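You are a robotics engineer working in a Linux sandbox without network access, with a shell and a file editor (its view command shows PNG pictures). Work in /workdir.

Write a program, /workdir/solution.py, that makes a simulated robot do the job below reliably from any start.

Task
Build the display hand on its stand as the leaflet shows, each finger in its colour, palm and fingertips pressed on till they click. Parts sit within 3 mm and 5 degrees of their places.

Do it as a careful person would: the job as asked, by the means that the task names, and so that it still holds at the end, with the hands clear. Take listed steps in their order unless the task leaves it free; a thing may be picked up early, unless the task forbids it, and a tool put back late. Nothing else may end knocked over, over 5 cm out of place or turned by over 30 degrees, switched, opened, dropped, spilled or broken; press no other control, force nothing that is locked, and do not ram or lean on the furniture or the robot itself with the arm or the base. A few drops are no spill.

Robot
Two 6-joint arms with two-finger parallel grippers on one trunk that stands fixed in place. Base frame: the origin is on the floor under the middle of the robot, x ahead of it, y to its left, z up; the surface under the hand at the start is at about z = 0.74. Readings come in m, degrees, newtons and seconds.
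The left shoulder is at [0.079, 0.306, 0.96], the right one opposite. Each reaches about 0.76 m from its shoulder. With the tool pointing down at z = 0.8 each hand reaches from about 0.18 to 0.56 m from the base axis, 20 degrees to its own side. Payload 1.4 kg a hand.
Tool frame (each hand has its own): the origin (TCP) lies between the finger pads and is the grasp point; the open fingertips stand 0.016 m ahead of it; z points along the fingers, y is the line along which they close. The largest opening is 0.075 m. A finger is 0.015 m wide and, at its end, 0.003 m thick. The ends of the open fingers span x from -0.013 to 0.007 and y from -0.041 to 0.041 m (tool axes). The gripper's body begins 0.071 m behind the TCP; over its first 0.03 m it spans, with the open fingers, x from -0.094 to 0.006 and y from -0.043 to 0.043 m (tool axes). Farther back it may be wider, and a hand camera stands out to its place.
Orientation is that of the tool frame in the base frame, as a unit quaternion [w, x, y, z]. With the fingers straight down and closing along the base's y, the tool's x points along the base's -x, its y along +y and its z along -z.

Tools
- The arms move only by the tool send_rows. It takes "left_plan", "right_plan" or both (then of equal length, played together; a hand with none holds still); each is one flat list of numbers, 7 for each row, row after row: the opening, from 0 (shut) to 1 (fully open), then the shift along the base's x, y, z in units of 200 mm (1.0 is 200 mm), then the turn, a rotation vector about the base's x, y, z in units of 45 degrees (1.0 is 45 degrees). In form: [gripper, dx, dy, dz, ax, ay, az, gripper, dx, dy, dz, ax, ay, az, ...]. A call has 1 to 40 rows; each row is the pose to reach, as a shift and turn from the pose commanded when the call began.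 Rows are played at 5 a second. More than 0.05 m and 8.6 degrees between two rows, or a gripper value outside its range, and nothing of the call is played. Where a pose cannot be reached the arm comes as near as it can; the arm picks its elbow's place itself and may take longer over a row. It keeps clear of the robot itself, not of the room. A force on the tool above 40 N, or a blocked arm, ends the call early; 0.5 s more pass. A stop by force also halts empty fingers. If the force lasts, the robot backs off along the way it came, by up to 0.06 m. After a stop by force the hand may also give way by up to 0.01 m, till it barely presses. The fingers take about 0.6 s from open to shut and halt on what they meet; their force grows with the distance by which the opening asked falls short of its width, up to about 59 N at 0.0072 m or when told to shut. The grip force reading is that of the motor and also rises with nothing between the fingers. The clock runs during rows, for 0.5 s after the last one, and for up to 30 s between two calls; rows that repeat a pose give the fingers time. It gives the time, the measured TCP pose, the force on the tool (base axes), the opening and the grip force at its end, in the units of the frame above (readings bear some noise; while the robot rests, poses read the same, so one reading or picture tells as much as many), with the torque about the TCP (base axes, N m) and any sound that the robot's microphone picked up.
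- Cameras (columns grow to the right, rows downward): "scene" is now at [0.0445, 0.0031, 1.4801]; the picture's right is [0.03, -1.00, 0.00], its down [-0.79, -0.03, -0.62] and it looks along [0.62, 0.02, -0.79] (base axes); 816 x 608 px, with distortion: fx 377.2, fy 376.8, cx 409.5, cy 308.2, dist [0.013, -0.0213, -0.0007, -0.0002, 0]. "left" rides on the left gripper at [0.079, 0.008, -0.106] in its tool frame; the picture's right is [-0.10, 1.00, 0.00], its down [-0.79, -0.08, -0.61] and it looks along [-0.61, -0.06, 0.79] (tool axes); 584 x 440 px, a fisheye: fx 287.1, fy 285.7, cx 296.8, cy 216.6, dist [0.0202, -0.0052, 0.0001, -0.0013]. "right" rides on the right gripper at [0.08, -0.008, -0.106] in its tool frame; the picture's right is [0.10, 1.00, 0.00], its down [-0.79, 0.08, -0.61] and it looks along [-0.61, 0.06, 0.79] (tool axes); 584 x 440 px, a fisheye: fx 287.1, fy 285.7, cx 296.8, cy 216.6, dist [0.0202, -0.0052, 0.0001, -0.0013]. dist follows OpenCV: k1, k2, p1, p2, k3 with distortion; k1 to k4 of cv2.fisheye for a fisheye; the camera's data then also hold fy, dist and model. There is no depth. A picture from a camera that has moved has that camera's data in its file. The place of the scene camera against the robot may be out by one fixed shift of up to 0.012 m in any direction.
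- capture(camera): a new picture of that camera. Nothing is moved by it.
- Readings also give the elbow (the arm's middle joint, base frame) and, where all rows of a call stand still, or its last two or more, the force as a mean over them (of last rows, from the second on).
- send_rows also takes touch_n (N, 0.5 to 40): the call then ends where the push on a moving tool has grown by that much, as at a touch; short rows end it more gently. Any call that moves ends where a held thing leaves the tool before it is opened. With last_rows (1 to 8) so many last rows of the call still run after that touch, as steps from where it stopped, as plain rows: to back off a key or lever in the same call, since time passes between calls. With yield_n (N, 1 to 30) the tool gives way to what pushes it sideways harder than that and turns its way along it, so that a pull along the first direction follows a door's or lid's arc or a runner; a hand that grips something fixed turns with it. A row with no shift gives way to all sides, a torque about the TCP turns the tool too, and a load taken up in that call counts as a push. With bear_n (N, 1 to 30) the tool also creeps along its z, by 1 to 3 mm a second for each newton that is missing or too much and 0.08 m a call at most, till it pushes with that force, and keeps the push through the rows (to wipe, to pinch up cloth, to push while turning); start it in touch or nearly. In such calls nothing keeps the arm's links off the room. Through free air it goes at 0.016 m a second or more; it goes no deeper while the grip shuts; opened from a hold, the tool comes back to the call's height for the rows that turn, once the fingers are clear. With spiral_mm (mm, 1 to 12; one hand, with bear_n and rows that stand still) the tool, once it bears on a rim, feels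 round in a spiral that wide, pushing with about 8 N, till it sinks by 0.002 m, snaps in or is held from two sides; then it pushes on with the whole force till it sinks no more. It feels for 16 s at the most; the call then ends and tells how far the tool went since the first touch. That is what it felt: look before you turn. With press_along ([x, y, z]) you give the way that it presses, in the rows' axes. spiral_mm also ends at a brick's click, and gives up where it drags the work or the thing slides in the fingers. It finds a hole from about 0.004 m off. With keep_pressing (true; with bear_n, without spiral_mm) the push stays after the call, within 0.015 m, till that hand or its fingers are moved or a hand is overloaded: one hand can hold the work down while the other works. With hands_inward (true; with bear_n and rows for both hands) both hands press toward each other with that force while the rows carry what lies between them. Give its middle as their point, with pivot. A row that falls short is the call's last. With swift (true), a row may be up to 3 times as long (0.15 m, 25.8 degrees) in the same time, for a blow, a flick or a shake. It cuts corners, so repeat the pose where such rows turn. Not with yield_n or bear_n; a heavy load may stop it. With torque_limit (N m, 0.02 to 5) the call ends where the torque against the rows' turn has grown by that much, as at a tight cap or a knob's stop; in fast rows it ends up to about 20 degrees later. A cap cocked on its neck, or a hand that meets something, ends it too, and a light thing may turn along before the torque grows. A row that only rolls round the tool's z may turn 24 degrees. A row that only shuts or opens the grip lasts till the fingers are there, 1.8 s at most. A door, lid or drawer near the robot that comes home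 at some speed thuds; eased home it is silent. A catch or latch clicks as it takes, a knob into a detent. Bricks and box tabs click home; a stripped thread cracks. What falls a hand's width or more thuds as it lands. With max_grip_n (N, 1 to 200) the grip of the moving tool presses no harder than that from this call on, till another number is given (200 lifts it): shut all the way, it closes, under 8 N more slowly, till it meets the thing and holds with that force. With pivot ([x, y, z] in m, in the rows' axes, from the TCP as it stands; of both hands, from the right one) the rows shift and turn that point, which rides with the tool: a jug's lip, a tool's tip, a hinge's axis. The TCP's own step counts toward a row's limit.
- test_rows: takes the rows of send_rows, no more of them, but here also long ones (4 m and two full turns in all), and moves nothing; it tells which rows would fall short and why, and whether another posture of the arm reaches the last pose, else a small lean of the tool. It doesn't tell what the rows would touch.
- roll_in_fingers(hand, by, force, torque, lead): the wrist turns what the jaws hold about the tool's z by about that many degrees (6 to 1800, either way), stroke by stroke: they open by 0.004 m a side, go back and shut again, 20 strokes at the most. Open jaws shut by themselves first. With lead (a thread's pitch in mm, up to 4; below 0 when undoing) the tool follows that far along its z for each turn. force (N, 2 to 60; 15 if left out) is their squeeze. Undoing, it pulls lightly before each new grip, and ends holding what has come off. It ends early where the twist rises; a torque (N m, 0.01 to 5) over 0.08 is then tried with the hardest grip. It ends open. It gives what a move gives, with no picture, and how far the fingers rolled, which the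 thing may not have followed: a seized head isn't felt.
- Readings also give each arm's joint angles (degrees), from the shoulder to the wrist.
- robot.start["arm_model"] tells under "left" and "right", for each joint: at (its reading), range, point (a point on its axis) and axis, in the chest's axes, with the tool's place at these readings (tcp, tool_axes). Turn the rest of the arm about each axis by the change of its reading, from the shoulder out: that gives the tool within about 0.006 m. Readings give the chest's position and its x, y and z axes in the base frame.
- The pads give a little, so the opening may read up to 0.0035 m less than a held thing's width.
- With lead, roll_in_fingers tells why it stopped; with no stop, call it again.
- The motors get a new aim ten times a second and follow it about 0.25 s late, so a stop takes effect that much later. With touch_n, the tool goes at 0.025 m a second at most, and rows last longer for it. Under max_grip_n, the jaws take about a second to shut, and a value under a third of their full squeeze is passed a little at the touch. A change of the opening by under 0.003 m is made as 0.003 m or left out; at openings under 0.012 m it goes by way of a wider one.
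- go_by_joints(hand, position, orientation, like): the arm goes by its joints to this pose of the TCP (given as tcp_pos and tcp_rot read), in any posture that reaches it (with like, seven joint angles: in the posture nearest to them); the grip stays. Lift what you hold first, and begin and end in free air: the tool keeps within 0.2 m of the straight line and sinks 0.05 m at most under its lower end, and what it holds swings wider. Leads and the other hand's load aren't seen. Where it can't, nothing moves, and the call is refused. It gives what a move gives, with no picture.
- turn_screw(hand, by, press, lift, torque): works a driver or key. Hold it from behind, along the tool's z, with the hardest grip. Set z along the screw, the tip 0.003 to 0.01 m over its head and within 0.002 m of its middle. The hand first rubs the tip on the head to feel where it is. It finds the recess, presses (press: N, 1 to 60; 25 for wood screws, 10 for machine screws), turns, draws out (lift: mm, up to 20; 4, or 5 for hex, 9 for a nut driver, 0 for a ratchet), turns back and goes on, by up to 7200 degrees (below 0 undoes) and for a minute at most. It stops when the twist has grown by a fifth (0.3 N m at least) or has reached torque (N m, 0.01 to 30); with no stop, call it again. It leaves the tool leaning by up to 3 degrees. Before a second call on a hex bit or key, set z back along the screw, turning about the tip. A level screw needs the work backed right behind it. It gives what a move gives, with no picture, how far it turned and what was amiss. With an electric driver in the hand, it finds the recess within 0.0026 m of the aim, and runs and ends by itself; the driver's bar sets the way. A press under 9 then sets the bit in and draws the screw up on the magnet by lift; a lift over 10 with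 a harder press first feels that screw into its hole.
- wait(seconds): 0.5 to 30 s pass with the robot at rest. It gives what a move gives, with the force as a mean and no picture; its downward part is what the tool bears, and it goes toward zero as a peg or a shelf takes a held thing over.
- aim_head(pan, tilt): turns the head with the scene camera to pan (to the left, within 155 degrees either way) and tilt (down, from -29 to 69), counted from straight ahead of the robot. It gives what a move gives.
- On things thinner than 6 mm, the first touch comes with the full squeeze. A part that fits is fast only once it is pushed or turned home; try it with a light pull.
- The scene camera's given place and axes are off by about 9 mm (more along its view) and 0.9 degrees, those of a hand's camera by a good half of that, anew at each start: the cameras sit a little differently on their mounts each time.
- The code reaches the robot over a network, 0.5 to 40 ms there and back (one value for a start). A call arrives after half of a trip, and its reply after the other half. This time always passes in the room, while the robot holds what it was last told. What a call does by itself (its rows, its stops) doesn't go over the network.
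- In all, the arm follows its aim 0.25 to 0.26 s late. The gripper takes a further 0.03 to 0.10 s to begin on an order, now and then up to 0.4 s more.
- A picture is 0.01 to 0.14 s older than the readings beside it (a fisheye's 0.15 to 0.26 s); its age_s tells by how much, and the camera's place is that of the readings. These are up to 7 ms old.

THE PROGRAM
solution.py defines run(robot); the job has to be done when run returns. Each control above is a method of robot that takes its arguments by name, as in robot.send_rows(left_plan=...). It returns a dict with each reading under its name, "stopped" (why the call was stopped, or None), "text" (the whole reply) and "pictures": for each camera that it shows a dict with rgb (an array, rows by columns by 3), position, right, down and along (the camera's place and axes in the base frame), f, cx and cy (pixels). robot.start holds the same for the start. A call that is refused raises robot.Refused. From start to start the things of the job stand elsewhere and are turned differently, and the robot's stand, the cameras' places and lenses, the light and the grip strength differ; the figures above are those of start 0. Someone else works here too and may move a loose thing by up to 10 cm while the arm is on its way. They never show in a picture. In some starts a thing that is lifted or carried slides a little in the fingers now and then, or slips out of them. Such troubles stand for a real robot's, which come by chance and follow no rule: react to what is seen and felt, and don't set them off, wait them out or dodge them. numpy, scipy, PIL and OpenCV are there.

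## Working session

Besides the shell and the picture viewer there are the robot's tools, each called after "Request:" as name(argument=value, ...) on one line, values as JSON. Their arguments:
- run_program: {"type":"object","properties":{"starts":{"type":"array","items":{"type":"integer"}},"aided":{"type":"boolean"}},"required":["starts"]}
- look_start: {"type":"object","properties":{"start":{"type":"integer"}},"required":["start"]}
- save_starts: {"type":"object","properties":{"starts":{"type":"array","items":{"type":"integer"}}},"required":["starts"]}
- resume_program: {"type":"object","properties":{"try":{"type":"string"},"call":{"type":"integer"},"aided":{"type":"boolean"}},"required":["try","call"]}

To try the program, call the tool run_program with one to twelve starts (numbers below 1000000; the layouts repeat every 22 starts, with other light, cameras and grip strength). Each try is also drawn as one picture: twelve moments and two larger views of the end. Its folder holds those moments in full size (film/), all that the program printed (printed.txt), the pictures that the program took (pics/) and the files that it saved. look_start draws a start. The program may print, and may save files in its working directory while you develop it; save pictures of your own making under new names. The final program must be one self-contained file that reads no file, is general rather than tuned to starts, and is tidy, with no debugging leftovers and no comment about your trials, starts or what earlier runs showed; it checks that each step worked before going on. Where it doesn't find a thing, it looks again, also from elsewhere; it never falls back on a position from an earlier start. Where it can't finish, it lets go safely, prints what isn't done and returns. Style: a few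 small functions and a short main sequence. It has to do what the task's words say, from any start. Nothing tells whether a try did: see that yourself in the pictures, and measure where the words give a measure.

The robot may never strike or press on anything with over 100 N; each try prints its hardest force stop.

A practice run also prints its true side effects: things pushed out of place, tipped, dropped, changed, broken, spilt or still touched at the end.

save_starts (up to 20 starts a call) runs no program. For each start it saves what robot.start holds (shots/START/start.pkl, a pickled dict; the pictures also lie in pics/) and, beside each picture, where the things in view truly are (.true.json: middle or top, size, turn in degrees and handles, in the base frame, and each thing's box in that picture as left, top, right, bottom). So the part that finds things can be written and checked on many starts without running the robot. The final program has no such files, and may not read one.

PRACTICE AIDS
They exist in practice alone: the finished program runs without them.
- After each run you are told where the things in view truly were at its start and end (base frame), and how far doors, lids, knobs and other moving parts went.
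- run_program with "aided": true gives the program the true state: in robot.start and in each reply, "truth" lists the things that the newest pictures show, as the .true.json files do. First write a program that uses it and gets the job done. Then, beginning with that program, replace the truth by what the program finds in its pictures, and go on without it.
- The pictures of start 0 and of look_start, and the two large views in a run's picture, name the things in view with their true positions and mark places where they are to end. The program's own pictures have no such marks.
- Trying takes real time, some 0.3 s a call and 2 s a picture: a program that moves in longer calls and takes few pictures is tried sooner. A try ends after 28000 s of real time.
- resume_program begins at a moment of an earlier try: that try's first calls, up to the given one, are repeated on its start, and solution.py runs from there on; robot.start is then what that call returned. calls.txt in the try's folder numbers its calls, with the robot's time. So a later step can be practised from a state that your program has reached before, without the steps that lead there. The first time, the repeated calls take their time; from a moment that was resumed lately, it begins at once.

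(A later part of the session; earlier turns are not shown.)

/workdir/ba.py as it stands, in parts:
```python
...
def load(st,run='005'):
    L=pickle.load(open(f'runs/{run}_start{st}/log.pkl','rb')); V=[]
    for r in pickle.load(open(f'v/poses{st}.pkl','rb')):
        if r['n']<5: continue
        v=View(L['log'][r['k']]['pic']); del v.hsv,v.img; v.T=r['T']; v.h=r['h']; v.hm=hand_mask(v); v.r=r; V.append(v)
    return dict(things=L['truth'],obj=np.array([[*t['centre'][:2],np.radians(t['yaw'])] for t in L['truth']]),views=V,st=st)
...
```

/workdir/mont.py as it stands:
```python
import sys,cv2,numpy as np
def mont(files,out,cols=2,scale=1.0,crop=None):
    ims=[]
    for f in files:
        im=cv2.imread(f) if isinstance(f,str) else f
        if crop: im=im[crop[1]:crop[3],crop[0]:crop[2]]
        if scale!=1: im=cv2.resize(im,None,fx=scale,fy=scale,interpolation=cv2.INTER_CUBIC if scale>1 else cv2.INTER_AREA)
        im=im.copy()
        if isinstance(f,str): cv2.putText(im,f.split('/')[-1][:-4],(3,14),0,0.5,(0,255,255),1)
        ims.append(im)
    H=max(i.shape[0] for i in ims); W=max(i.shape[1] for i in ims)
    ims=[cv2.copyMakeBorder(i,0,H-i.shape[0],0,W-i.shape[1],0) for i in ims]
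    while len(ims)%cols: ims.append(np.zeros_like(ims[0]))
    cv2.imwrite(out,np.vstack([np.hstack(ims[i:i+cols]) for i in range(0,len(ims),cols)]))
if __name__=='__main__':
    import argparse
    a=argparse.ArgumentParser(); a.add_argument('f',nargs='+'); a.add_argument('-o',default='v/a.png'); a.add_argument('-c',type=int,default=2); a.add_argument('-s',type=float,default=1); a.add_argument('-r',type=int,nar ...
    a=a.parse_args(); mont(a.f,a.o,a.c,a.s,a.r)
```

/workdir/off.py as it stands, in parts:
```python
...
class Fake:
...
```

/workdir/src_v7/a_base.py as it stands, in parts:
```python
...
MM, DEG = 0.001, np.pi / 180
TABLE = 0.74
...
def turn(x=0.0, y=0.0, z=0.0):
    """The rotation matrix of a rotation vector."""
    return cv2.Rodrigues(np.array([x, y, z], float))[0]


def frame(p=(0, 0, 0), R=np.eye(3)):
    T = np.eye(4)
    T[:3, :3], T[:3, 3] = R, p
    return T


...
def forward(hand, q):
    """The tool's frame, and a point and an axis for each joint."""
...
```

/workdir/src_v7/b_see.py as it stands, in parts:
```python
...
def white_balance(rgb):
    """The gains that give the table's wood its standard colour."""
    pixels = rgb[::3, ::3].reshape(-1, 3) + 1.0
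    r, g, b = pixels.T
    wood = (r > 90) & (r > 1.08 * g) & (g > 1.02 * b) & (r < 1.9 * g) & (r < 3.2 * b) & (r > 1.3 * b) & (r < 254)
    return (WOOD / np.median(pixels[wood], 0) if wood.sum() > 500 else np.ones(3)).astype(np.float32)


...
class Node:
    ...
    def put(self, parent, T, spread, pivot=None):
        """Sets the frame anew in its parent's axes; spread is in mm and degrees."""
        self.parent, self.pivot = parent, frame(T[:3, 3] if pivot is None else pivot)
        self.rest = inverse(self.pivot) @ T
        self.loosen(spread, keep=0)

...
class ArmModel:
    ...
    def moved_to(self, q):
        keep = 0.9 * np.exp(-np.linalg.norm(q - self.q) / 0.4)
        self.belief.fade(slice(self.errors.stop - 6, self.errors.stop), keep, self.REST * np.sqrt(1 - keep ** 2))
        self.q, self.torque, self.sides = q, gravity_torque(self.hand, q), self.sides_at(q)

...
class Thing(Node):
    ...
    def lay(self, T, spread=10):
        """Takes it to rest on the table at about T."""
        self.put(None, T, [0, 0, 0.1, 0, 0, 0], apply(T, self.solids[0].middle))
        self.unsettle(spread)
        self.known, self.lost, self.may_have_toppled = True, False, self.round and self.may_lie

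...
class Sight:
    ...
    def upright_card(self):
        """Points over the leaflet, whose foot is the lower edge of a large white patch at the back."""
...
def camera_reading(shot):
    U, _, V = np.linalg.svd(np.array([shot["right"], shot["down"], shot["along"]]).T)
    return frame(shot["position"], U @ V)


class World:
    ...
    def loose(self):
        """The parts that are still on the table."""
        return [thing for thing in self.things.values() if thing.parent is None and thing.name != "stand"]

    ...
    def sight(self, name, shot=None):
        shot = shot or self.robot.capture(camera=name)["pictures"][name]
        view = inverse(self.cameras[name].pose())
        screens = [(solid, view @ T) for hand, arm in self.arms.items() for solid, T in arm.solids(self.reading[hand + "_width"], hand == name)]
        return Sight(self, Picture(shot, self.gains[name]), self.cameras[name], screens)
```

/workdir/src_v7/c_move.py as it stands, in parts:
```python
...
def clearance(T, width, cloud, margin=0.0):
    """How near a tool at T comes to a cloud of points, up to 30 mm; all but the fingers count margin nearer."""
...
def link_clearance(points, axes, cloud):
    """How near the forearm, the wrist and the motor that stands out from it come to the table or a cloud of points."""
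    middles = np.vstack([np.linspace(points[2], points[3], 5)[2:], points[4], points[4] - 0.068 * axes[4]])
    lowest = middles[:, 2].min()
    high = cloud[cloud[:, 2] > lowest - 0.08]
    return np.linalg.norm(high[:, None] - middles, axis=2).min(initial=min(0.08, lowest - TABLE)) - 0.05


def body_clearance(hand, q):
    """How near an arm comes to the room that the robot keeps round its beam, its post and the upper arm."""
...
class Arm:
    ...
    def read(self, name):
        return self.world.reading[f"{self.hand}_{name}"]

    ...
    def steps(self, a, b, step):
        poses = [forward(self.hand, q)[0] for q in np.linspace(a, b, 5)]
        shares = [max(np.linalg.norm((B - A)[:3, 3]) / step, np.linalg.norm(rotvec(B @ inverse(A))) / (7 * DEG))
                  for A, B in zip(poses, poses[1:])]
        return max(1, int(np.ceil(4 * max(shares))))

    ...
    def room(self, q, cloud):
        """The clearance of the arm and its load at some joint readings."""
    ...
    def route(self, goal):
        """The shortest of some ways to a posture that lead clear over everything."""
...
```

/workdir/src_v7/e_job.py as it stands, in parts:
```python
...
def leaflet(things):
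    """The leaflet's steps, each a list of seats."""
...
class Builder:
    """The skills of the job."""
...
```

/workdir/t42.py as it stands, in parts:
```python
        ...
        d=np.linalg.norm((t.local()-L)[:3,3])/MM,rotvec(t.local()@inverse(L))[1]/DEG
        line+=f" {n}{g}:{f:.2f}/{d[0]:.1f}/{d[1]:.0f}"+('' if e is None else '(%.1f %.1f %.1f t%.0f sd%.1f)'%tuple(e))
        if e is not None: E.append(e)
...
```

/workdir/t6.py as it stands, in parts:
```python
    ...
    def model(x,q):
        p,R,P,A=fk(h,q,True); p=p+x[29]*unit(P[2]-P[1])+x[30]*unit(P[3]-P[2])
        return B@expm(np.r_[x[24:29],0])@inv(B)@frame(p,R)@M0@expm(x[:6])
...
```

View /workdir/v/a.png

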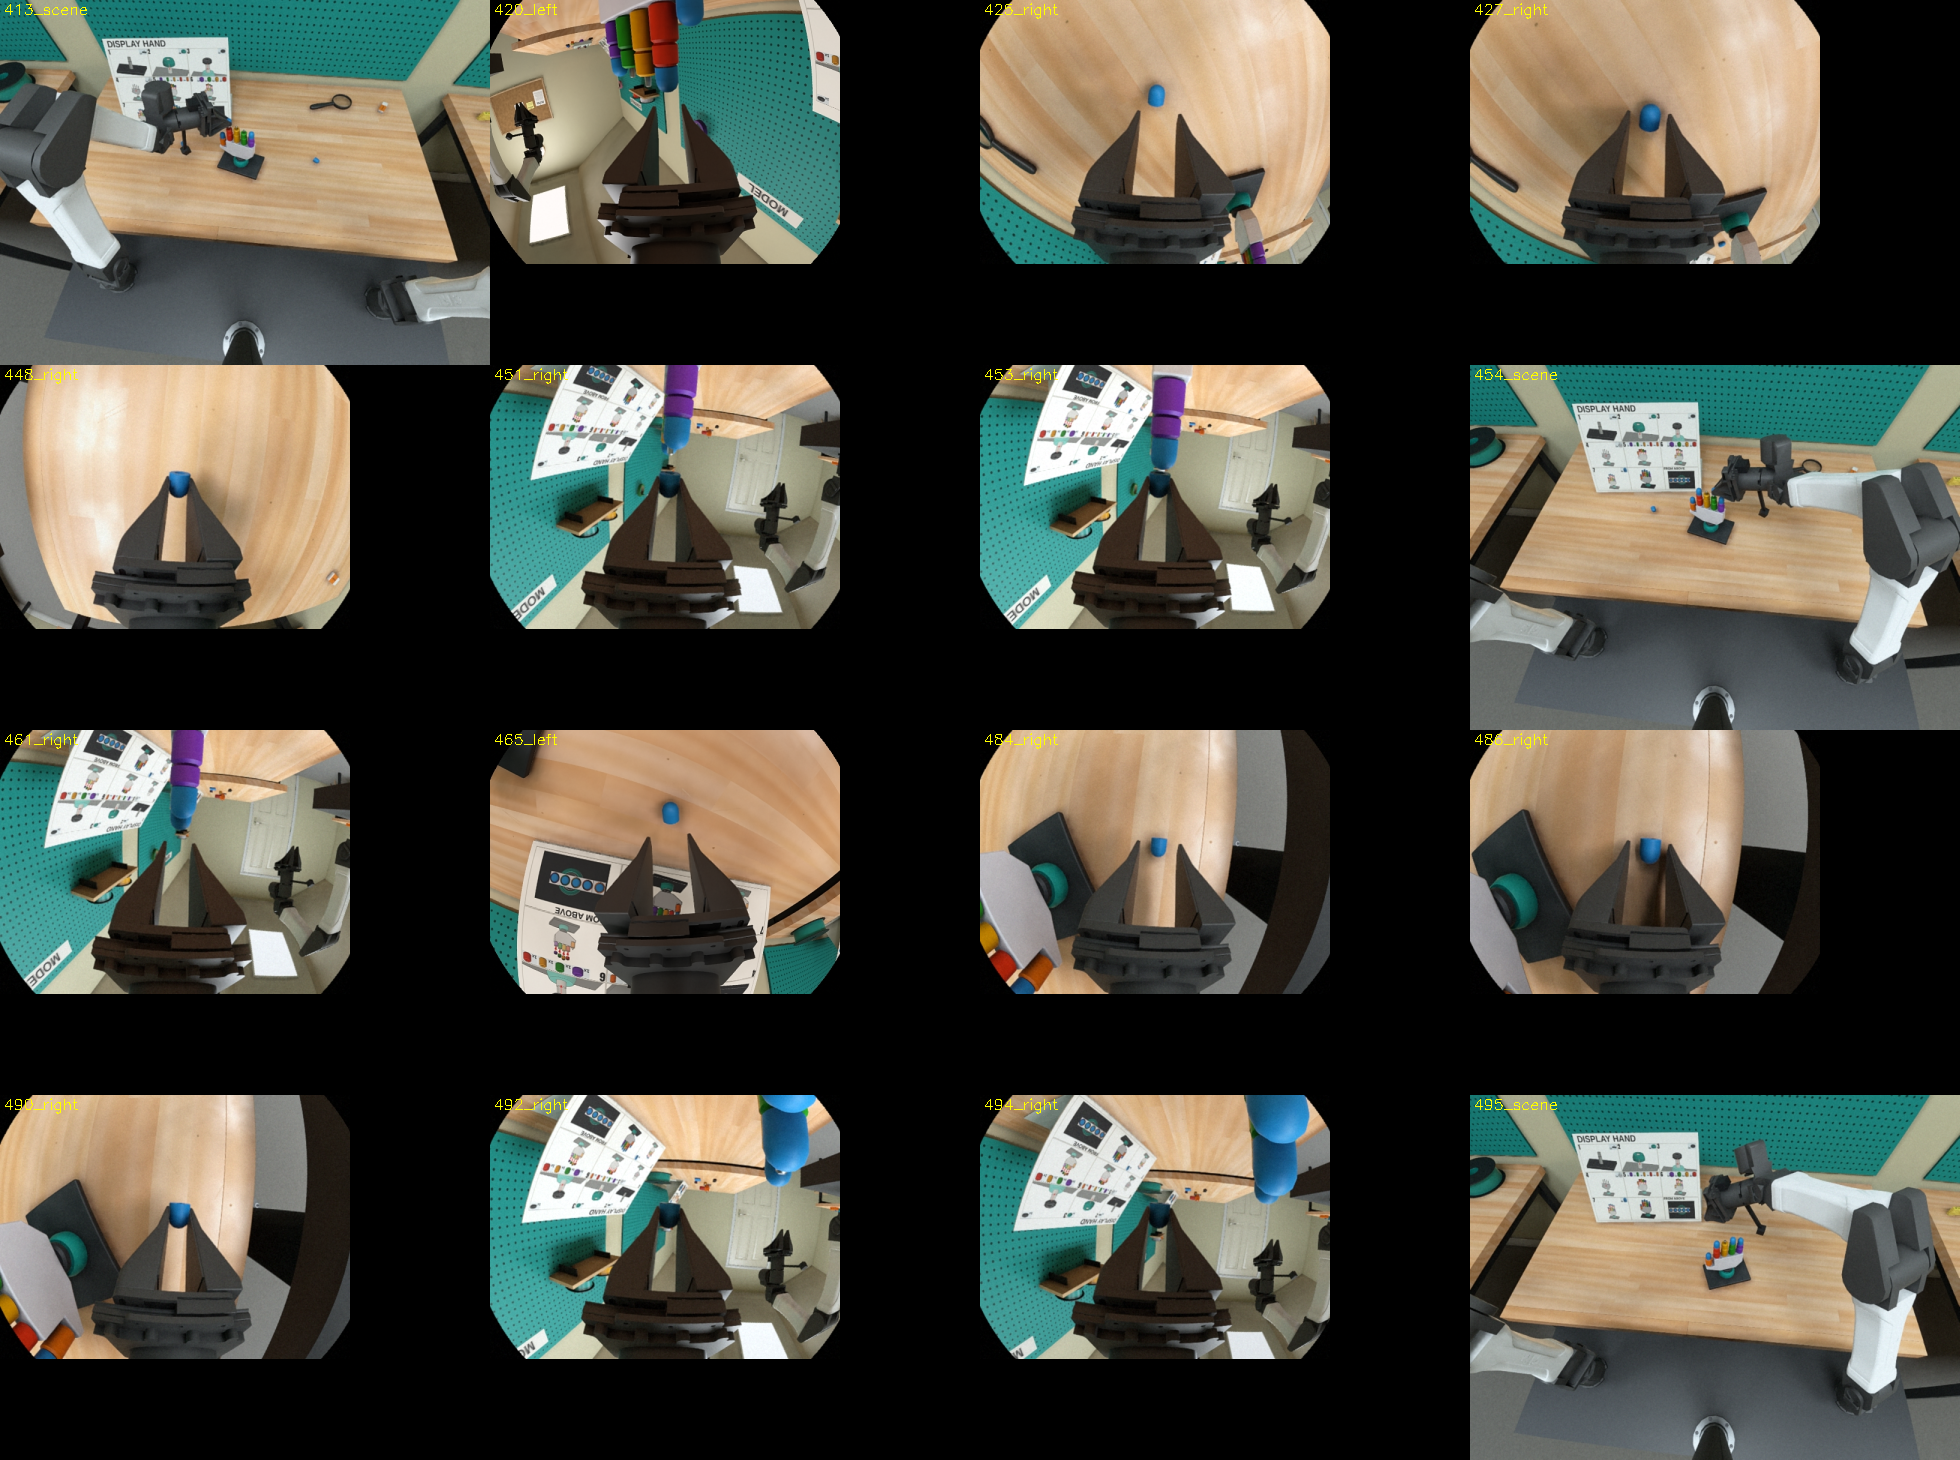

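```bash
cd /workdir/runs/038_start111/pics && python3 /workdir/mont.py 454_scene.png 461_right.png 465_left.png 467_left.png 472_left.png 475_left.png 479_left.png 484_right.png -c 4 -s 0.8 -o /workdir/v/a.png; cat 475_left.json; for f in 461_right 465_left 467_left 472_left 475_left 479_left 484_right; do python3 -c "
import json;d=json.load(open('$f.json'));print('$f',d['position'],d['along'])"; done
```

```text
{"position": [0.2866, 0.0304, 0.8937], "right": [0.9987, -0.0522, -0.0018], "down": [-0.0313, -0.6258, 0.7794], "along": [-0.0418, -0.7783, -0.6266], "f": 287.1, "cx": 296.8, "cy": 216.6, "fy": 285.7, "dist": [0.0202, -0.0052, 0.0001, -0.0013], "model": "fisheye", "age_s": 0.207}461_right [0.447, -0.0873, 0.9153] [0.2592, 0.9143, 0.3112]
465_left [0.461, 0.2437, 0.8975] [0.6917, 0.3147, -0.65]
467_left [0.4587, 0.2461, 0.8521] [0.6924, 0.3117, -0.6508]
472_left [0.4594, 0.2476, 0.8962] [0.6924, 0.3052, -0.6538]
475_left [0.2866, 0.0304, 0.8937] [-0.0418, -0.7783, -0.6266]
479_left [0.2883, 0.0297, 0.8952] [-0.0399, -0.7746, -0.6311]
484_right [0.297, -0.0778, 0.9398] [-0.0332, 0.1173, -0.9925]
```

View /workdir/v/a.png

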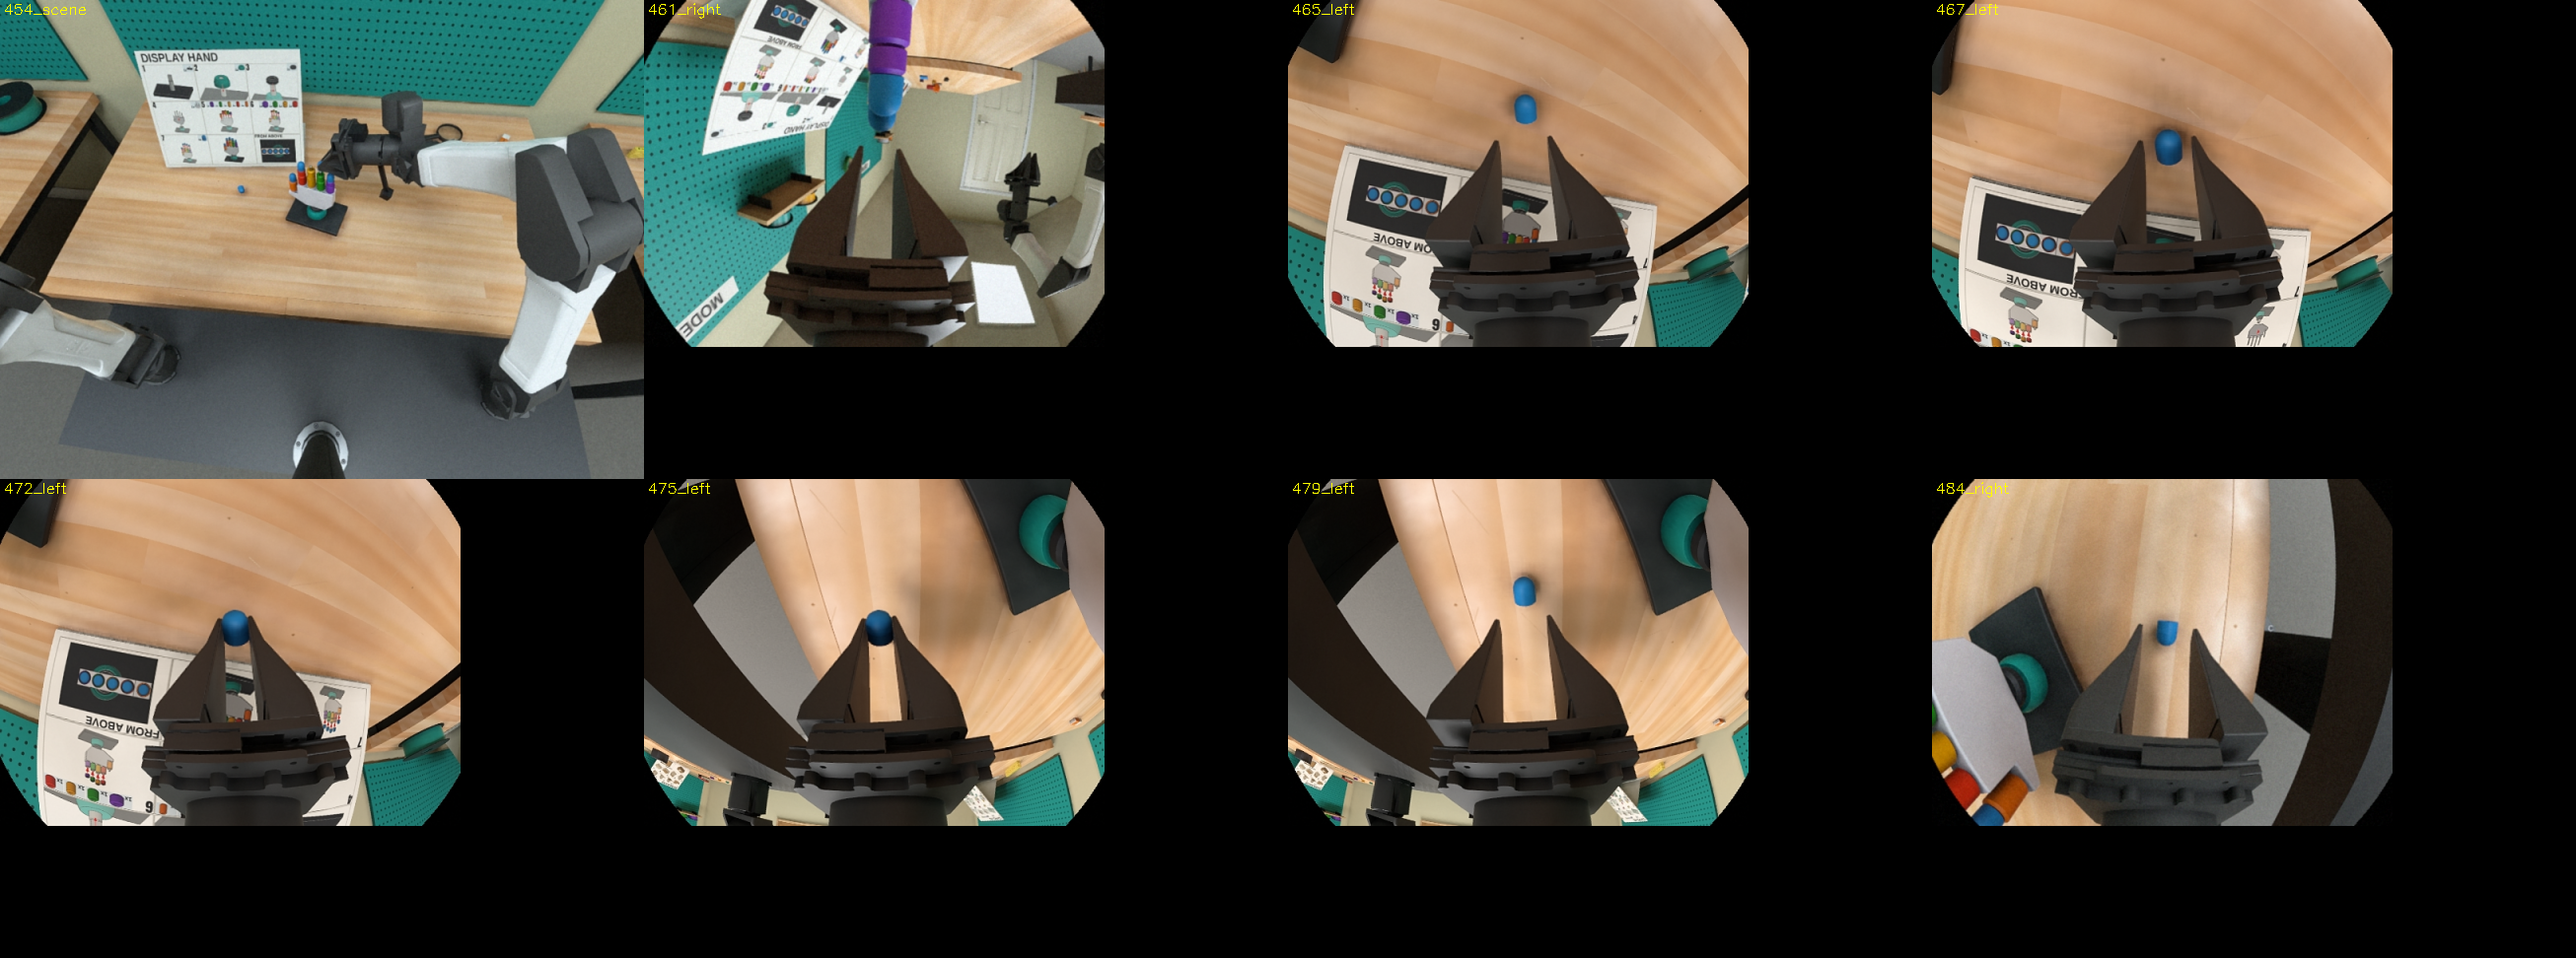

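```bash
cd /workdir && cp solution.py final_v7.py && cat > probe.py <<'E'
def run(robot):
    r=robot.start
    print({k:r[k] for k in ('t','stopped','left_joint angles','left_tcp_pos','left_tcp_rot','left_wrist_force','left_elbow')})
    print(r['text'][:900])
    r=robot.capture(camera='scene')
    for t in r['truth']:
        if t['name'] in('hand stand','palm'): print(t['name'],t['centre'],t['yaw'],t['tilt'])
E
cp probe.py solution.py
```

```text
(no output)
```

Request:
resume_program(try="038_start111", call=429, aided=true)

```text
start 111: the program ran to its end; ended at 769 s after 1 calls; force stops 0; side effects: hand purple tip is still touched; picture: runs/039_start111/film.png
truly, at the start (base frame, m): hand stand middle [0.488, 0.061, 0.777], turned -105.0 degrees; cuff middle [0.258, 0.207, 0.752], turned 49.0 degrees; wrist ring middle [0.284, -0.314, 0.747], turned -3.0 degrees; long finger segment middle [0.329, 0.384, 0.757], turned 54.0 degrees; long finger segment middle [0.375, -0.109, 0.755], turned 160.0 degrees; short finger segment middle [0.612, 0.034, 0.749], turned 83.0 degrees; long finger segment middle [0.391, 0.046, 0.758], turned -75.0 degrees; short finger segment middle [0.517, 0.346, 0.751], turned -158.0 degrees; long finger segment middle [0.489, 0.475, 0.756], turned -113.0 degrees; short finger segment middle [0.544, -0.333, 0.749], turned -98.0 degrees; long finger segment middle [0.369, 0.185, 0.752], turned 158.0 degrees; short finger segment middle [0.483, 0.209, 0.747], turned 66.0 degrees; palm middle [0.463, -0.131, 0.809], turned -76.0 degrees; fingertip middle [0.265, 0.32, 0.749], turned -75.0 degrees; fingertip middle [0.519, -0.214, 0.749], turned -126.0 degrees; fingertip middle [0.367, 0.342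, 0.749], turned 94.0 degrees
truly, at the end (base frame, m): hand stand middle [0.422, -0.009, 0.777], turned -61.0 degrees; cuff middle [0.422, -0.009, 0.766], turned 56.0 degrees; wrist ring middle [0.422, -0.009, 0.785], turned -28.0 degrees; long finger segment middle [0.393, 0.045, 0.846], turned 50.0 degrees; long finger segment middle [0.405, 0.023, 0.878], turned 165.0 degrees; short finger segment middle [0.405, 0.023, 0.902], turned 74.0 degrees; long finger segment middle [0.417, 0.002, 0.881], turned -73.0 degrees; short finger segment middle [0.417, 0.002, 0.91], turned 160.0 degrees; long finger segment middle [0.429, -0.019, 0.879], turned -99.0 degrees; short finger segment middle [0.428, -0.02, 0.904], turned 1.0 degrees; long finger segment middle [0.44, -0.04, 0.875], turned -160.0 degrees; short finger segment middle [0.44, -0.041, 0.895], turned 73.0 degrees; palm middle [0.416, 0.002, 0.862], turned -61.0 degrees; fingertip middle [0.393, 0.045, 0.874], turned 153.0 degrees; fingertip middle [0.428, -0.019, 0.925], turned -80.0 degrees; fingertip middle [0.405, 0.023, 0.923], turned 125.0 degrees
{'t': 769.2, 'stopped': None, 'left_joint angles': [58.9, 41.3, 0.0, 87.1, 40.5, 82.4, -27.7], 'left_tcp_pos': [0.282, -0.0706, 0.8088], 'left_tcp_rot': [0.076, 0.685, 0.719, -0.09], 'left_wrist_force': [-0.4, -0.8, 1.0], 'left_elbow': [0.16, 0.1341, 1.158]}
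t: 769.2
left_tcp_pos: [0.282, -0.0706, 0.8088]
left_tcp_rot: [0.076, 0.685, 0.719, -0.09]
left_wrist_force: [-0.4, -0.8, 1.0]
left_ft_torque: [0.05, 0.0, 0.05]
left_width: 0.0166
left_finger_force: 50.0
left_joint angles: [58.9, 41.3, 0.0, 87.1, 40.5, 82.4, -27.7]
left_elbow: [0.16, 0.1341, 1.158]
right_tcp_pos: [0.1363, -0.5779, 1.0251]
right_tcp_rot: [0.144, 0.601, 0.778, -0.111]
right_wrist_force: [0.5, -0.4, 0.1]
right_ft_torque: [-0.03, -0.05, 0.01]
right_width: 0.021
right_finger_force: 0.0
right_joint angles: [-74.6, -5.5, 0.0, 99.6, 64.9, 90.3, 0.7]
right_elbow: [0.0591, -0.2951, 1.2231]
left joints allow a turn about the tool's z of: [90.0, -150.0]
chest position: [-0.0003, 0.0, 0.9602]
chest axes: [[1.0, 0.0, 0.0], [0.0, 1.0, 0.0], [0.0, 0.0, 1.0]]
head pan, tilt: [4.9, 61.7]
hand stand [0.422, -0.009, 0.777] -61.0 0
palm [0.416, 0.002, 0.862] -61.0 0
```

```bash
cd /workdir && cp final_v7.py solution.py; ls runs/039_start111/pics runs/039_start111/film
```

```text
runs/039_start111/film:
00_0s.png
01_30s.png
02_60s.png
03_102s.png
04_140s.png
05_179s.png
06_225s.png
07_282s.png
08_357s.png
09_512s.png
10_664s.png
11_769s.png

runs/039_start111/pics:
477_scene.json
477_scene.png
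```

View /workdir/runs/039_start111/film.png

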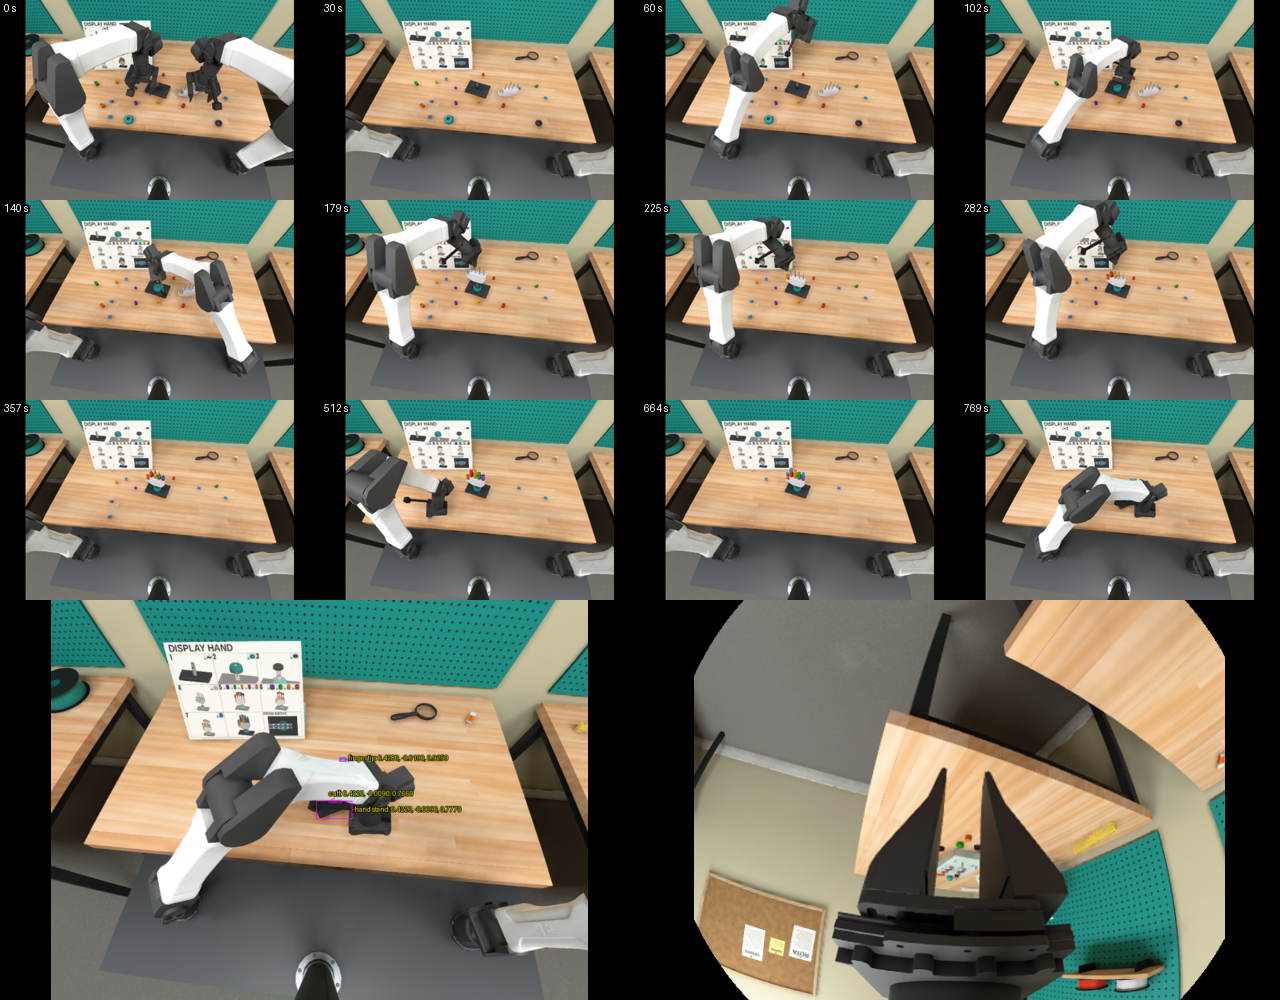

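```bash
cd /workdir && cat > probe.py <<'E'
import pickle
def run(robot):
    r=robot.start
    print({k:r[k] for k in ('t','stopped','left_joint angles','left_tcp_pos','left_tcp_rot','left_wrist_force','left_elbow')})
    r=robot.capture(camera='scene')
    pickle.dump(r,open('r.pkl','wb'))
    for t in r['truth']:
        if t['name'] in('hand stand','palm'): print(t['name'],t['centre'],t['yaw'],t['tilt'])
E
cp probe.py solution.py
```

```text
(no output)
```

Request:
resume_program(try="038_start111", call=428, aided=true)

```text
start 111: the program ran to its end; ended at 763 s after 1 calls; force stops 0; side effects: hand purple tip is still touched; picture: runs/040_start111/film.png
truly, at the start (base frame, m): hand stand middle [0.488, 0.061, 0.777], turned -105.0 degrees; cuff middle [0.258, 0.207, 0.752], turned 49.0 degrees; wrist ring middle [0.284, -0.314, 0.747], turned -3.0 degrees; long finger segment middle [0.329, 0.384, 0.757], turned 54.0 degrees; long finger segment middle [0.375, -0.109, 0.755], turned 160.0 degrees; short finger segment middle [0.612, 0.034, 0.749], turned 83.0 degrees; long finger segment middle [0.391, 0.046, 0.758], turned -75.0 degrees; short finger segment middle [0.517, 0.346, 0.751], turned -158.0 degrees; long finger segment middle [0.489, 0.475, 0.756], turned -113.0 degrees; short finger segment middle [0.544, -0.333, 0.749], turned -98.0 degrees; long finger segment middle [0.369, 0.185, 0.752], turned 158.0 degrees; short finger segment middle [0.483, 0.209, 0.747], turned 66.0 degrees; palm middle [0.463, -0.131, 0.809], turned -76.0 degrees; fingertip middle [0.265, 0.32, 0.749], turned -75.0 degrees; fingertip middle [0.519, -0.214, 0.749], turned -126.0 degrees; fingertip middle [0.367, 0.342, 0.749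], turned 94.0 degrees
truly, at the end (base frame, m): hand stand middle [0.488, 0.061, 0.777], turned -105.0 degrees; cuff middle [0.488, 0.061, 0.766], turned 12.0 degrees; wrist ring middle [0.488, 0.06, 0.785], turned -69.0 degrees; long finger segment middle [0.504, 0.12, 0.846], turned 23.0 degrees; long finger segment middle [0.497, 0.095, 0.878], turned 130.0 degrees; short finger segment middle [0.497, 0.095, 0.903], turned 87.0 degrees; long finger segment middle [0.491, 0.072, 0.881], turned -108.0 degrees; short finger segment middle [0.491, 0.072, 0.91], turned -174.0 degrees; long finger segment middle [0.484, 0.049, 0.879], turned -142.0 degrees; short finger segment middle [0.484, 0.049, 0.904], turned -26.0 degrees; long finger segment middle [0.478, 0.026, 0.875], turned 147.0 degrees; short finger segment middle [0.479, 0.026, 0.895], turned 4.0 degrees; palm middle [0.491, 0.073, 0.862], turned -105.0 degrees; fingertip middle [0.504, 0.12, 0.873], turned 121.0 degrees; fingertip middle [0.485, 0.049, 0.924], turned -122.0 degrees; fingertip middle [0.497, 0.095, 0.922], turned 125.0 degrees
{'t': 763.3, 'stopped': None, 'left_joint angles': [-0.2, 55.1, 0.0, 62.3, 51.6, 93.3, 30.6], 'left_tcp_pos': [0.5507, 0.289, 0.8077], 'left_tcp_rot': [0.101, -0.267, 0.958, 0.003], 'left_wrist_force': [1.2, -0.2, -0.3], 'left_elbow': [0.2959, 0.3009, 1.1109]}
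hand stand [0.488, 0.061, 0.777] -105.0 0
palm [0.491, 0.073, 0.862] -105.0 0
```

```bash
cd /workdir && cp final_v7.py solution.py; cat off.py; cat t23.py | head -60
```

```text
import glob
for f in sorted(glob.glob('/workdir/src/*.py')): exec(compile(open(f).read(),f,'exec'))
exec(open('/workdir/dbg.py').read())
from mont import mont
class Fake:
    Refused=Exception
    def __init__(s,st): s.start=pickle.load(open(f'/workdir/shots/{st}/start.pkl','rb'))
import json,os
class Run:
    """A finished run: at(n) gives the world before look n and its Sight."""
    def __init__(s,name):
        s.dir=glob.glob(f'/workdir/runs/{name}*')[0]; s.log=pickle.load(open(s.dir+'/log.pkl','rb')); s.start=s.log[0][2]; s.b=Builder(s); s.w=s.b.world
    def shot(s,call,cam):
        if not call: return s.start['pictures'][cam]
        d=dict(s.log[call][2]['pictures'][cam]); k=sum(e[0]=='capture' for e in s.log[:call]); d['rgb']=cv2.imread(sorted(glob.glob(f'{s.dir}/pics/*.png'),key=lambda f:int(os.path.basename(f).split('_')[0]))[3+k])[...,::-1]; return d
    def at(s,n):
        sn,call,cam=pickle.load(open(f'{s.dir}/snap/{n:03d}.pkl','rb')); restore(s.w,sn); s.call=call; s.cam=cam
        for a in s.b.arms.values(): a.aim=a.model.q
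        return s.w.sight(cam,s.shot(call,cam))
    def looks(s): return range(1,len(os.listdir(s.dir+'/snap'))+1)
def P(*a): print(*a)
exec(open('off.py').read())
def build(st):
    R=Fake(st); b=Builder(R); w=b.world
    for c in('scene','left','right','scene'): w.sight(c,R.start['pictures'][c]).study()
    w.fixtures=w.sight('scene',R.start['pictures']['scene']).upright_card()
    seen={}
    for c in('scene','left','right'):
        d=json.load(open(f'shots/{st}/pics/000_{c}.true.json'))
        for t in (d if isinstance(d,list) else d.get('things',d)): seen[tuple(t['centre'])]=t
    truth=list(seen.values()); _,G=compare(truth,w)
    for t in w.things.values():
        if t.known: t.lay(G@t.pose())
    for n,t in true_map(truth,w).items():
        th=w.things[n]
        if 'tip' in n and np.linalg.norm(th.middle()-t['centre'])>.03: continue
        Rm=turn(z=t['yaw']*DEG) if not th.round else turn(z=t['yaw']*DEG)@turn(y=np.pi/2) if t['tilt']>45 else np.eye(3)
        Pn=np.vstack([s.corners for s in th.solids]); T=frame(np.array(t['centre'])-Rm@((Pn.min(0)+Pn.max(0))/2),Rm); T[2,3]=TABLE-(th.solids[0].corners@Rm[2]).min(); th.lay(T)
    for a in w.arms.values(): w.belief.x[a.base]=0; w.belief.x[a.errors]=0
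    b.area=ConvexHull([t.middle()[:2] for t in w.things.values() if t.known]).equations
    for t in w.things.values(): t.may_lie=True
    return b
out=[]
def short(n): s=n.split(); return s[0][0]+s[1][0] if len(s)==3 else s[-1][0]
def carry(b,m,seat=None):
    g=m.grip; target=m.put.tool@inverse(m.take.tool)@m.take.place.T
    s=f"{short(m.thing.name)}:{g.hand[0]}{g.hold.lean}"+(f'/{g.hold.skew}' if g.hold.skew else '')
    if seat: m.thing.put(seat.support,inverse(seat.support.pose())@target,[0]*6); s+='(%.1f)'%m.cost
    else: m.thing.lay(m.put.place.T); s+='>' if m.put.place.T[2,2]>.5 else '~'
    if not seat or m.cost>1.2 or 'tip' in m.thing.name: out.append(s)
Builder.carry=carry
def drag(b,t,arm,st): out.append("DRAG %s %s %s %s"%(short(t.name),arm.hand[0],st[1][:3,2],(apply(st[1],16*MM*UP)-t.middle())*1000)); t.lay(frame((st[-1]-st[1])[:3,3]*.5)@t.pose())
Builder.drag=drag; Builder.check=lambda *a:True; Builder.overview=lambda s:0; Builder.view=lambda *a:0
if __name__=='__main__':
  for st in map(int,sys.argv[1:]):
    t0=time.time(); b=build(st); out.clear()
    try: b.clear_site()
    except Stuck as e: out.append('CLEAR '+str(e))
    out.append('|')
    for seats in leaflet(b.things):
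        while b.empty(seats):
            try: b.do_step(seats)
            except Stuck as e:
                t=[t for t in b.world.loose() if t.name.startswith(b.empty(seats)[0].part)][0]; s=b.empty(seats)[0]
                out.append('?'+short(t.name) if 'found' in str(e) else 'STUCK '+str(e)+str(t.middle())); t.put(s.support,inverse(s.support.pose())@s.places(t)[0].T,[0]*6); t.known=True; t.lost=False
    print(st,'%.0fs'%(time.time()-t0),' '.join(out),flush=True)
```

```bash
cd /workdir && cat > t70.py <<'E'
exec(open('off.py').read())
R=Fake(1); b=Builder(R); w=b.world
for a in w.arms.values(): w.belief.x[a.base]=0; w.belief.x[a.errors]=0
T=w.things
T['stand'].lay(frame((.488,.061,TABLE),turn(z=-105*DEG)))
for s in sum(leaflet(T),[]):
    t=next(t for t in w.loose() if t.name.startswith(s.part))
    if s.part=='fingertip' and s.x==-12: continue
    t.put(s.support,frame(np.array([s.x,0,s.z])*MM),[0]*6); t.known=True
def rd(j): return np.radians(np.delete(j,2)-(0,0,0,0,90,0))*(-1,1,1,1,-1,-1)
q0=rd([-0.2, 55.1, 0.0, 62.3, 51.6, 93.3, 30.6]); q1=rd([58.9, 41.3, 0.0, 87.1, 40.5, 82.4, -27.7])
arm=b.arms['left']; arm.model.moved_to(q0); arm.opening=0; w.reading['left_width']=.0166
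cloud=w.cloud()
print(forward('left',q0)[0][:3,3],forward('left',q1)[0][:3,3],arm.room(q0,cloud),arm.room(q1,cloud))
path=[q0]+arm.route(q1)
print(np.array(path)/DEG)
for a,c in zip(path,path[1:]):
    for q in np.linspace(a,c,int(abs(c-a).max()/(2*DEG))+1):
        F,p,ax=forward('left',q); print(q/DEG,F[:3,3]*1000,'%.1f'%(arm.room(q,cloud)*1000),'%.1f %.1f %.1f'%(clearance(F,.0166,cloud)*1000,link_clearance(p,ax,cloud)*1000,body_clearance('left',q)*1000))
E
OMP_NUM_THREADS=1 python3 t70.py
```

```text
[0.55 0.29 0.81] [ 0.28 -0.07  0.81] 0.03 0.03
[[  0.2  55.1  62.3  51.6  -3.3 -30.6]
 [  0.2  35.1  62.3  51.6  -3.3 -30.6]
 [-58.9  21.3  87.1  20.5   7.6  27.7]
 [-58.9  41.3  87.1  40.5   7.6  27.7]]
[  0.2  55.1  62.3  51.6  -3.3 -30.6] [550.54 288.92 807.56] 30.0 30.0 30.0 208.7
[  0.2   52.88  62.3   51.6   -3.3  -30.6 ] [556.09 288.94 825.92] 30.0 30.0 30.0 208.7
[  0.2   50.66  62.3   51.6   -3.3  -30.6 ] [560.94 288.96 844.48] 30.0 30.0 30.0 208.7
[  0.2   48.43  62.3   51.6   -3.3  -30.6 ] [565.05 288.98 863.21] 30.0 30.0 30.0 208.7
[  0.2   46.21  62.3   51.6   -3.3  -30.6 ] [568.44 288.99 882.09] 30.0 30.0 30.0 208.7
[  0.2   43.99  62.3   51.6   -3.3  -30.6 ] [571.1  289.   901.09] 30.0 30.0 30.0 208.7
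[  0.2   41.77  62.3   51.6   -3.3  -30.6 ] [573.01 289.   920.17] 30.0 30.0 30.0 208.7
[  0.2   39.54  62.3   51.6   -3.3  -30.6 ] [574.18 289.01 939.32] 30.0 30.0 30.0 208.7
[  0.2   37.32  62.3   51.6   -3.3  -30.6 ] [574.61 289.01 958.49] 30.0 30.0 30.0 208.7
[  0.2  35.1  62.3  51.6  -3.3 -30.6] [574.3  289.01 977.67] 30.0 30.0 30.0 208.7
[  0.2  35.1  62.3  51.6  -3.3 -30.6] [574.3  289.01 977.67] 30.0 30.0 30.0 208.7
[ -1.84  34.62  63.16  50.53  -2.92 -28.59] [573.97 270.96 978.12] 30.0 30.0 30.0 209.5
[ -3.88  34.15  64.01  49.46  -2.55 -26.58] [573.03 252.94 978.59] 30.0 30.0 30.0 210.4
[ -5.91  33.67  64.87  48.38  -2.17 -24.57] [571.47 234.98 979.08] 30.0 30.0 30.0 211.5
[ -7.95  33.2   65.72  47.31  -1.8  -22.56] [569.31 217.09 979.59] 30.0 30.0 30.0 212.7
[ -9.99  32.72  66.58  46.24  -1.42 -20.55] [566.54 199.29 980.11] 30.0 30.0 30.0 214.1
[-12.03  32.24  67.43  45.17  -1.04 -18.54] [563.17 181.6  980.67] 30.0 30.0 30.0 215.7
[-14.07  31.77  68.29  44.09  -0.67 -16.53] [559.2  164.03 981.24] 30.0 30.0 30.0 217.4
[-16.1   31.29  69.14  43.02  -0.29 -14.52] [554.64 146.6  981.85] 30.0 30.0 30.0 219.1
[-18.14  30.82  70.    41.95   0.08 -12.51] [549.49 129.34 982.48] 30.0 30.0 30.0 220.7
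[-20.18  30.34  70.85  40.88   0.46 -10.5 ] [543.76 112.25 983.14] 30.0 30.0 30.0 220.4
[-22.22  29.87  71.71  39.8    0.83  -8.49] [537.45  95.36 983.84] 30.0 30.0 30.0 214.6
[-24.26  29.39  72.56  38.73   1.21  -6.48] [530.57  78.68 984.56] 30.0 30.0 30.0 209.0
[-26.29  28.91  73.42  37.66   1.59  -4.47] [523.12  62.23 985.33] 30.0 30.0 30.0 203.4
[-28.33  28.44  74.27  36.59   1.96  -2.46] [515.11  46.02 986.13] 30.0 30.0 30.0 197.9
[-30.37  27.96  75.13  35.51   2.34  -0.44] [506.55  30.08 986.97] 30.0 30.0 30.0 192.5
[-32.41  27.49  75.98  34.44   2.71   1.57] [497.43  14.42 987.85] 30.0 30.0 30.0 187.2
[-34.44  27.01  76.84  33.37   3.09   3.58] [487.78  -0.94 988.77] 30.0 30.0 30.0 182.0
[-36.48  26.53  77.69  32.3    3.47   5.59] [477.58 -15.99 989.73] 30.0 30.0 30.0 177.0
[-38.52  26.06  78.55  31.22   3.84   7.6 ] [466.86 -30.7  990.75] 30.0 30.0 30.0 172.1
[-40.56  25.58  79.4   30.15   4.22   9.61] [455.62 -45.05 991.8 ] 30.0 30.0 30.0 167.4
[-42.6   25.11  80.26  29.08   4.59  11.62] [443.87 -59.04 992.91] 30.0 30.0 30.0 162.8
[-44.63  24.63  81.11  28.01   4.97  13.63] [431.62 -72.63 994.06] 30.0 30.0 30.0 158.5
[-46.67  24.16  81.97  26.93   5.34  15.64] [418.87 -85.82 995.27] 30.0 30.0 30.0 154.3
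[-48.71  23.68  82.82  25.86   5.72  17.65] [405.64 -98.59 996.53] 30.0 30.0 30.0 150.3
[-50.75  23.2   83.68  24.79   6.1   19.66] [ 391.94 -110.9   997.84] 30.0 30.0 30.0 142.7
[-52.79  22.73  84.53  23.72   6.47  21.67] [ 377.78 -122.76  999.2 ] 30.0 30.0 30.0 133.6
[-54.82  22.25  85.39  22.64   6.85  23.68] [ 363.18 -134.13 1000.62] 30.0 30.0 30.0 124.6
[-56.86  21.78  86.24  21.57   7.22  25.69] [ 348.14 -145.   1002.1 ] 30.0 30.0 30.0 115.7
[-58.9  21.3  87.1  20.5   7.6  27.7] [ 332.68 -155.35 1003.63] 30.0 30.0 30.0 106.9
[-58.9  21.3  87.1  20.5   7.6  27.7] [ 332.68 -155.35 1003.63] 30.0 30.0 30.0 106.9
[-58.9  23.3  87.1  22.5   7.6  27.7] [ 329.87 -150.7   980.41] 30.0 30.0 30.0 107.7
[-58.9  25.3  87.1  24.5   7.6  27.7] [ 326.47 -145.06  957.88] 30.0 30.0 30.0 108.7
[-58.9  27.3  87.1  26.5   7.6  27.7] [ 322.49 -138.46  936.08] 30.0 30.0 30.0 110.0
[-58.9  29.3  87.1  28.5   7.6  27.7] [ 317.97 -130.98  915.1 ] 30.0 30.0 30.0 111.5
[-58.9  31.3  87.1  30.5   7.6  27.7] [ 312.95 -122.65  894.96] 30.0 30.0 30.0 107.1
[-58.9  33.3  87.1  32.5   7.6  27.7] [ 307.46 -113.55  875.74] 30.0 30.0 30.0 94.9
[-58.9  35.3  87.1  34.5   7.6  27.7] [ 301.53 -103.73  857.47] 30.0 30.0 30.0 83.2
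[-58.9  37.3  87.1  36.5   7.6  27.7] [295.21 -93.25 840.19] 30.0 30.0 30.0 72.7
[-58.9  39.3  87.1  38.5   7.6  27.7] [288.54 -82.19 823.94] 30.0 30.0 30.0 63.8
[-58.9  41.3  87.1  40.5   7.6  27.7] [281.55 -70.6  808.75] 30.0 30.0 30.0 56.6
```

```bash
cd /workdir && ls runs/038_start111/pics | head -8; cat >> t70.py <<'E'
import glob
f=sorted(glob.glob('runs/038_start111/pics/*_scene.json'))[1]; d=json.load(open(f)); d['rgb']=cv2.imread(f[:-4]+'png')[...,::-1]
w.cameras['scene'].put(None,camera_reading(d),[1]*6); w.gains['scene']=white_balance(d['rgb'])
w.fixtures=w.sight('scene',d).upright_card(); print('FIX',w.fixtures.min(0),w.fixtures.max(0))
cloud=w.cloud(); print(arm.room(q0,cloud),arm.room(q1,cloud))
path=[q0]+arm.route(q1)
print(np.array(path)/DEG, [arm.steps(a,c,.03) for a,c in zip(path,path[1:])])
for a,c in zip(path,path[1:]):
    for q in np.linspace(a,c,int(abs(c-a).max()/(3*DEG))+1):
        F,p,ax=forward('left',q); print(F[:3,3]*1000,'%.1f'%(arm.room(q,cloud)*1000),'%.1f %.1f'%(clearance(F,.0166,cloud)*1000,link_clearance(p,ax,cloud)*1000))
E
OMP_NUM_THREADS=1 python3 t70.py | sed -n '/FIX/,$p'
```

```text
000_left.json
000_left.png
000_right.json
000_right.png
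000_scene.json
000_scene.png
004_scene.json
004_scene.png
FIX [ 0.65 -0.7   0.74] [0.88 0.69 0.99]
-0.00047354863278085274 0.03
[[  0.2  55.1  62.3  51.6  -3.3 -30.6]
 [  0.2  35.1  62.3  51.6  -3.3 -30.6]
 [-58.9  21.3  87.1  40.5   7.6  27.7]
 [-58.9  41.3  87.1  40.5   7.6  27.7]] [6, 18, 6]
[550.54 288.92 807.56] -0.5 19.4 -0.7
[558.61 288.95 835.17] 8.9 18.2 11.9
[565.05 288.98 863.21] 18.2 15.6 30.0
[569.86 288.99 891.57] 16.6 17.0 30.0
[573.01 289.   920.17] 27.1 30.0 30.0
[574.49 289.01 948.9 ] 30.0 30.0 30.0
[574.3  289.01 977.67] 30.0 30.0 30.0
[574.3  289.01 977.67] 30.0 30.0 30.0
[569.41 261.68 976.66] 30.0 30.0 30.0
[563.14 234.9  975.66] 30.0 30.0 30.0
[555.55 208.74 974.65] 30.0 30.0 30.0
[546.68 183.23 973.64] 30.0 30.0 30.0
[536.6  158.44 972.64] 30.0 30.0 30.0
[525.34 134.4  971.63] 27.9 30.0 30.0
[512.97 111.17 970.63] 16.3 20.8 30.0
[499.53  88.76 969.62] 12.4 15.8 30.0
[485.07  67.24 968.62] 14.0 16.7 30.0
[469.65  46.61 967.62] 14.9 17.7 30.0
[453.32  26.92 966.62] 21.8 22.6 30.0
[436.12   8.2  965.62] 30.0 30.0 30.0
[418.1   -9.53 964.62] 30.0 30.0 30.0
[399.31 -26.24 963.62] 30.0 30.0 30.0
[379.79 -41.9  962.63] 30.0 30.0 30.0
[359.6  -56.5  961.64] 30.0 30.0 30.0
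[338.78 -70.   960.66] 30.0 30.0 30.0
[317.38 -82.38 959.68] 30.0 30.0 30.0
[295.44 -93.63 958.7 ] 30.0 30.0 30.0
[295.44 -93.63 958.7 ] 30.0 30.0 30.0
[295.02 -92.93 933.2 ] 30.0 30.0 30.0
[293.83 -90.96 907.78] 30.0 30.0 30.0
[291.88 -87.73 882.55] 30.0 30.0 30.0
[289.18 -83.25 857.57] 30.0 30.0 30.0
[285.73 -77.53 832.94] 30.0 30.0 30.0
[281.55 -70.6  808.75] 30.0 30.0 30.0
```

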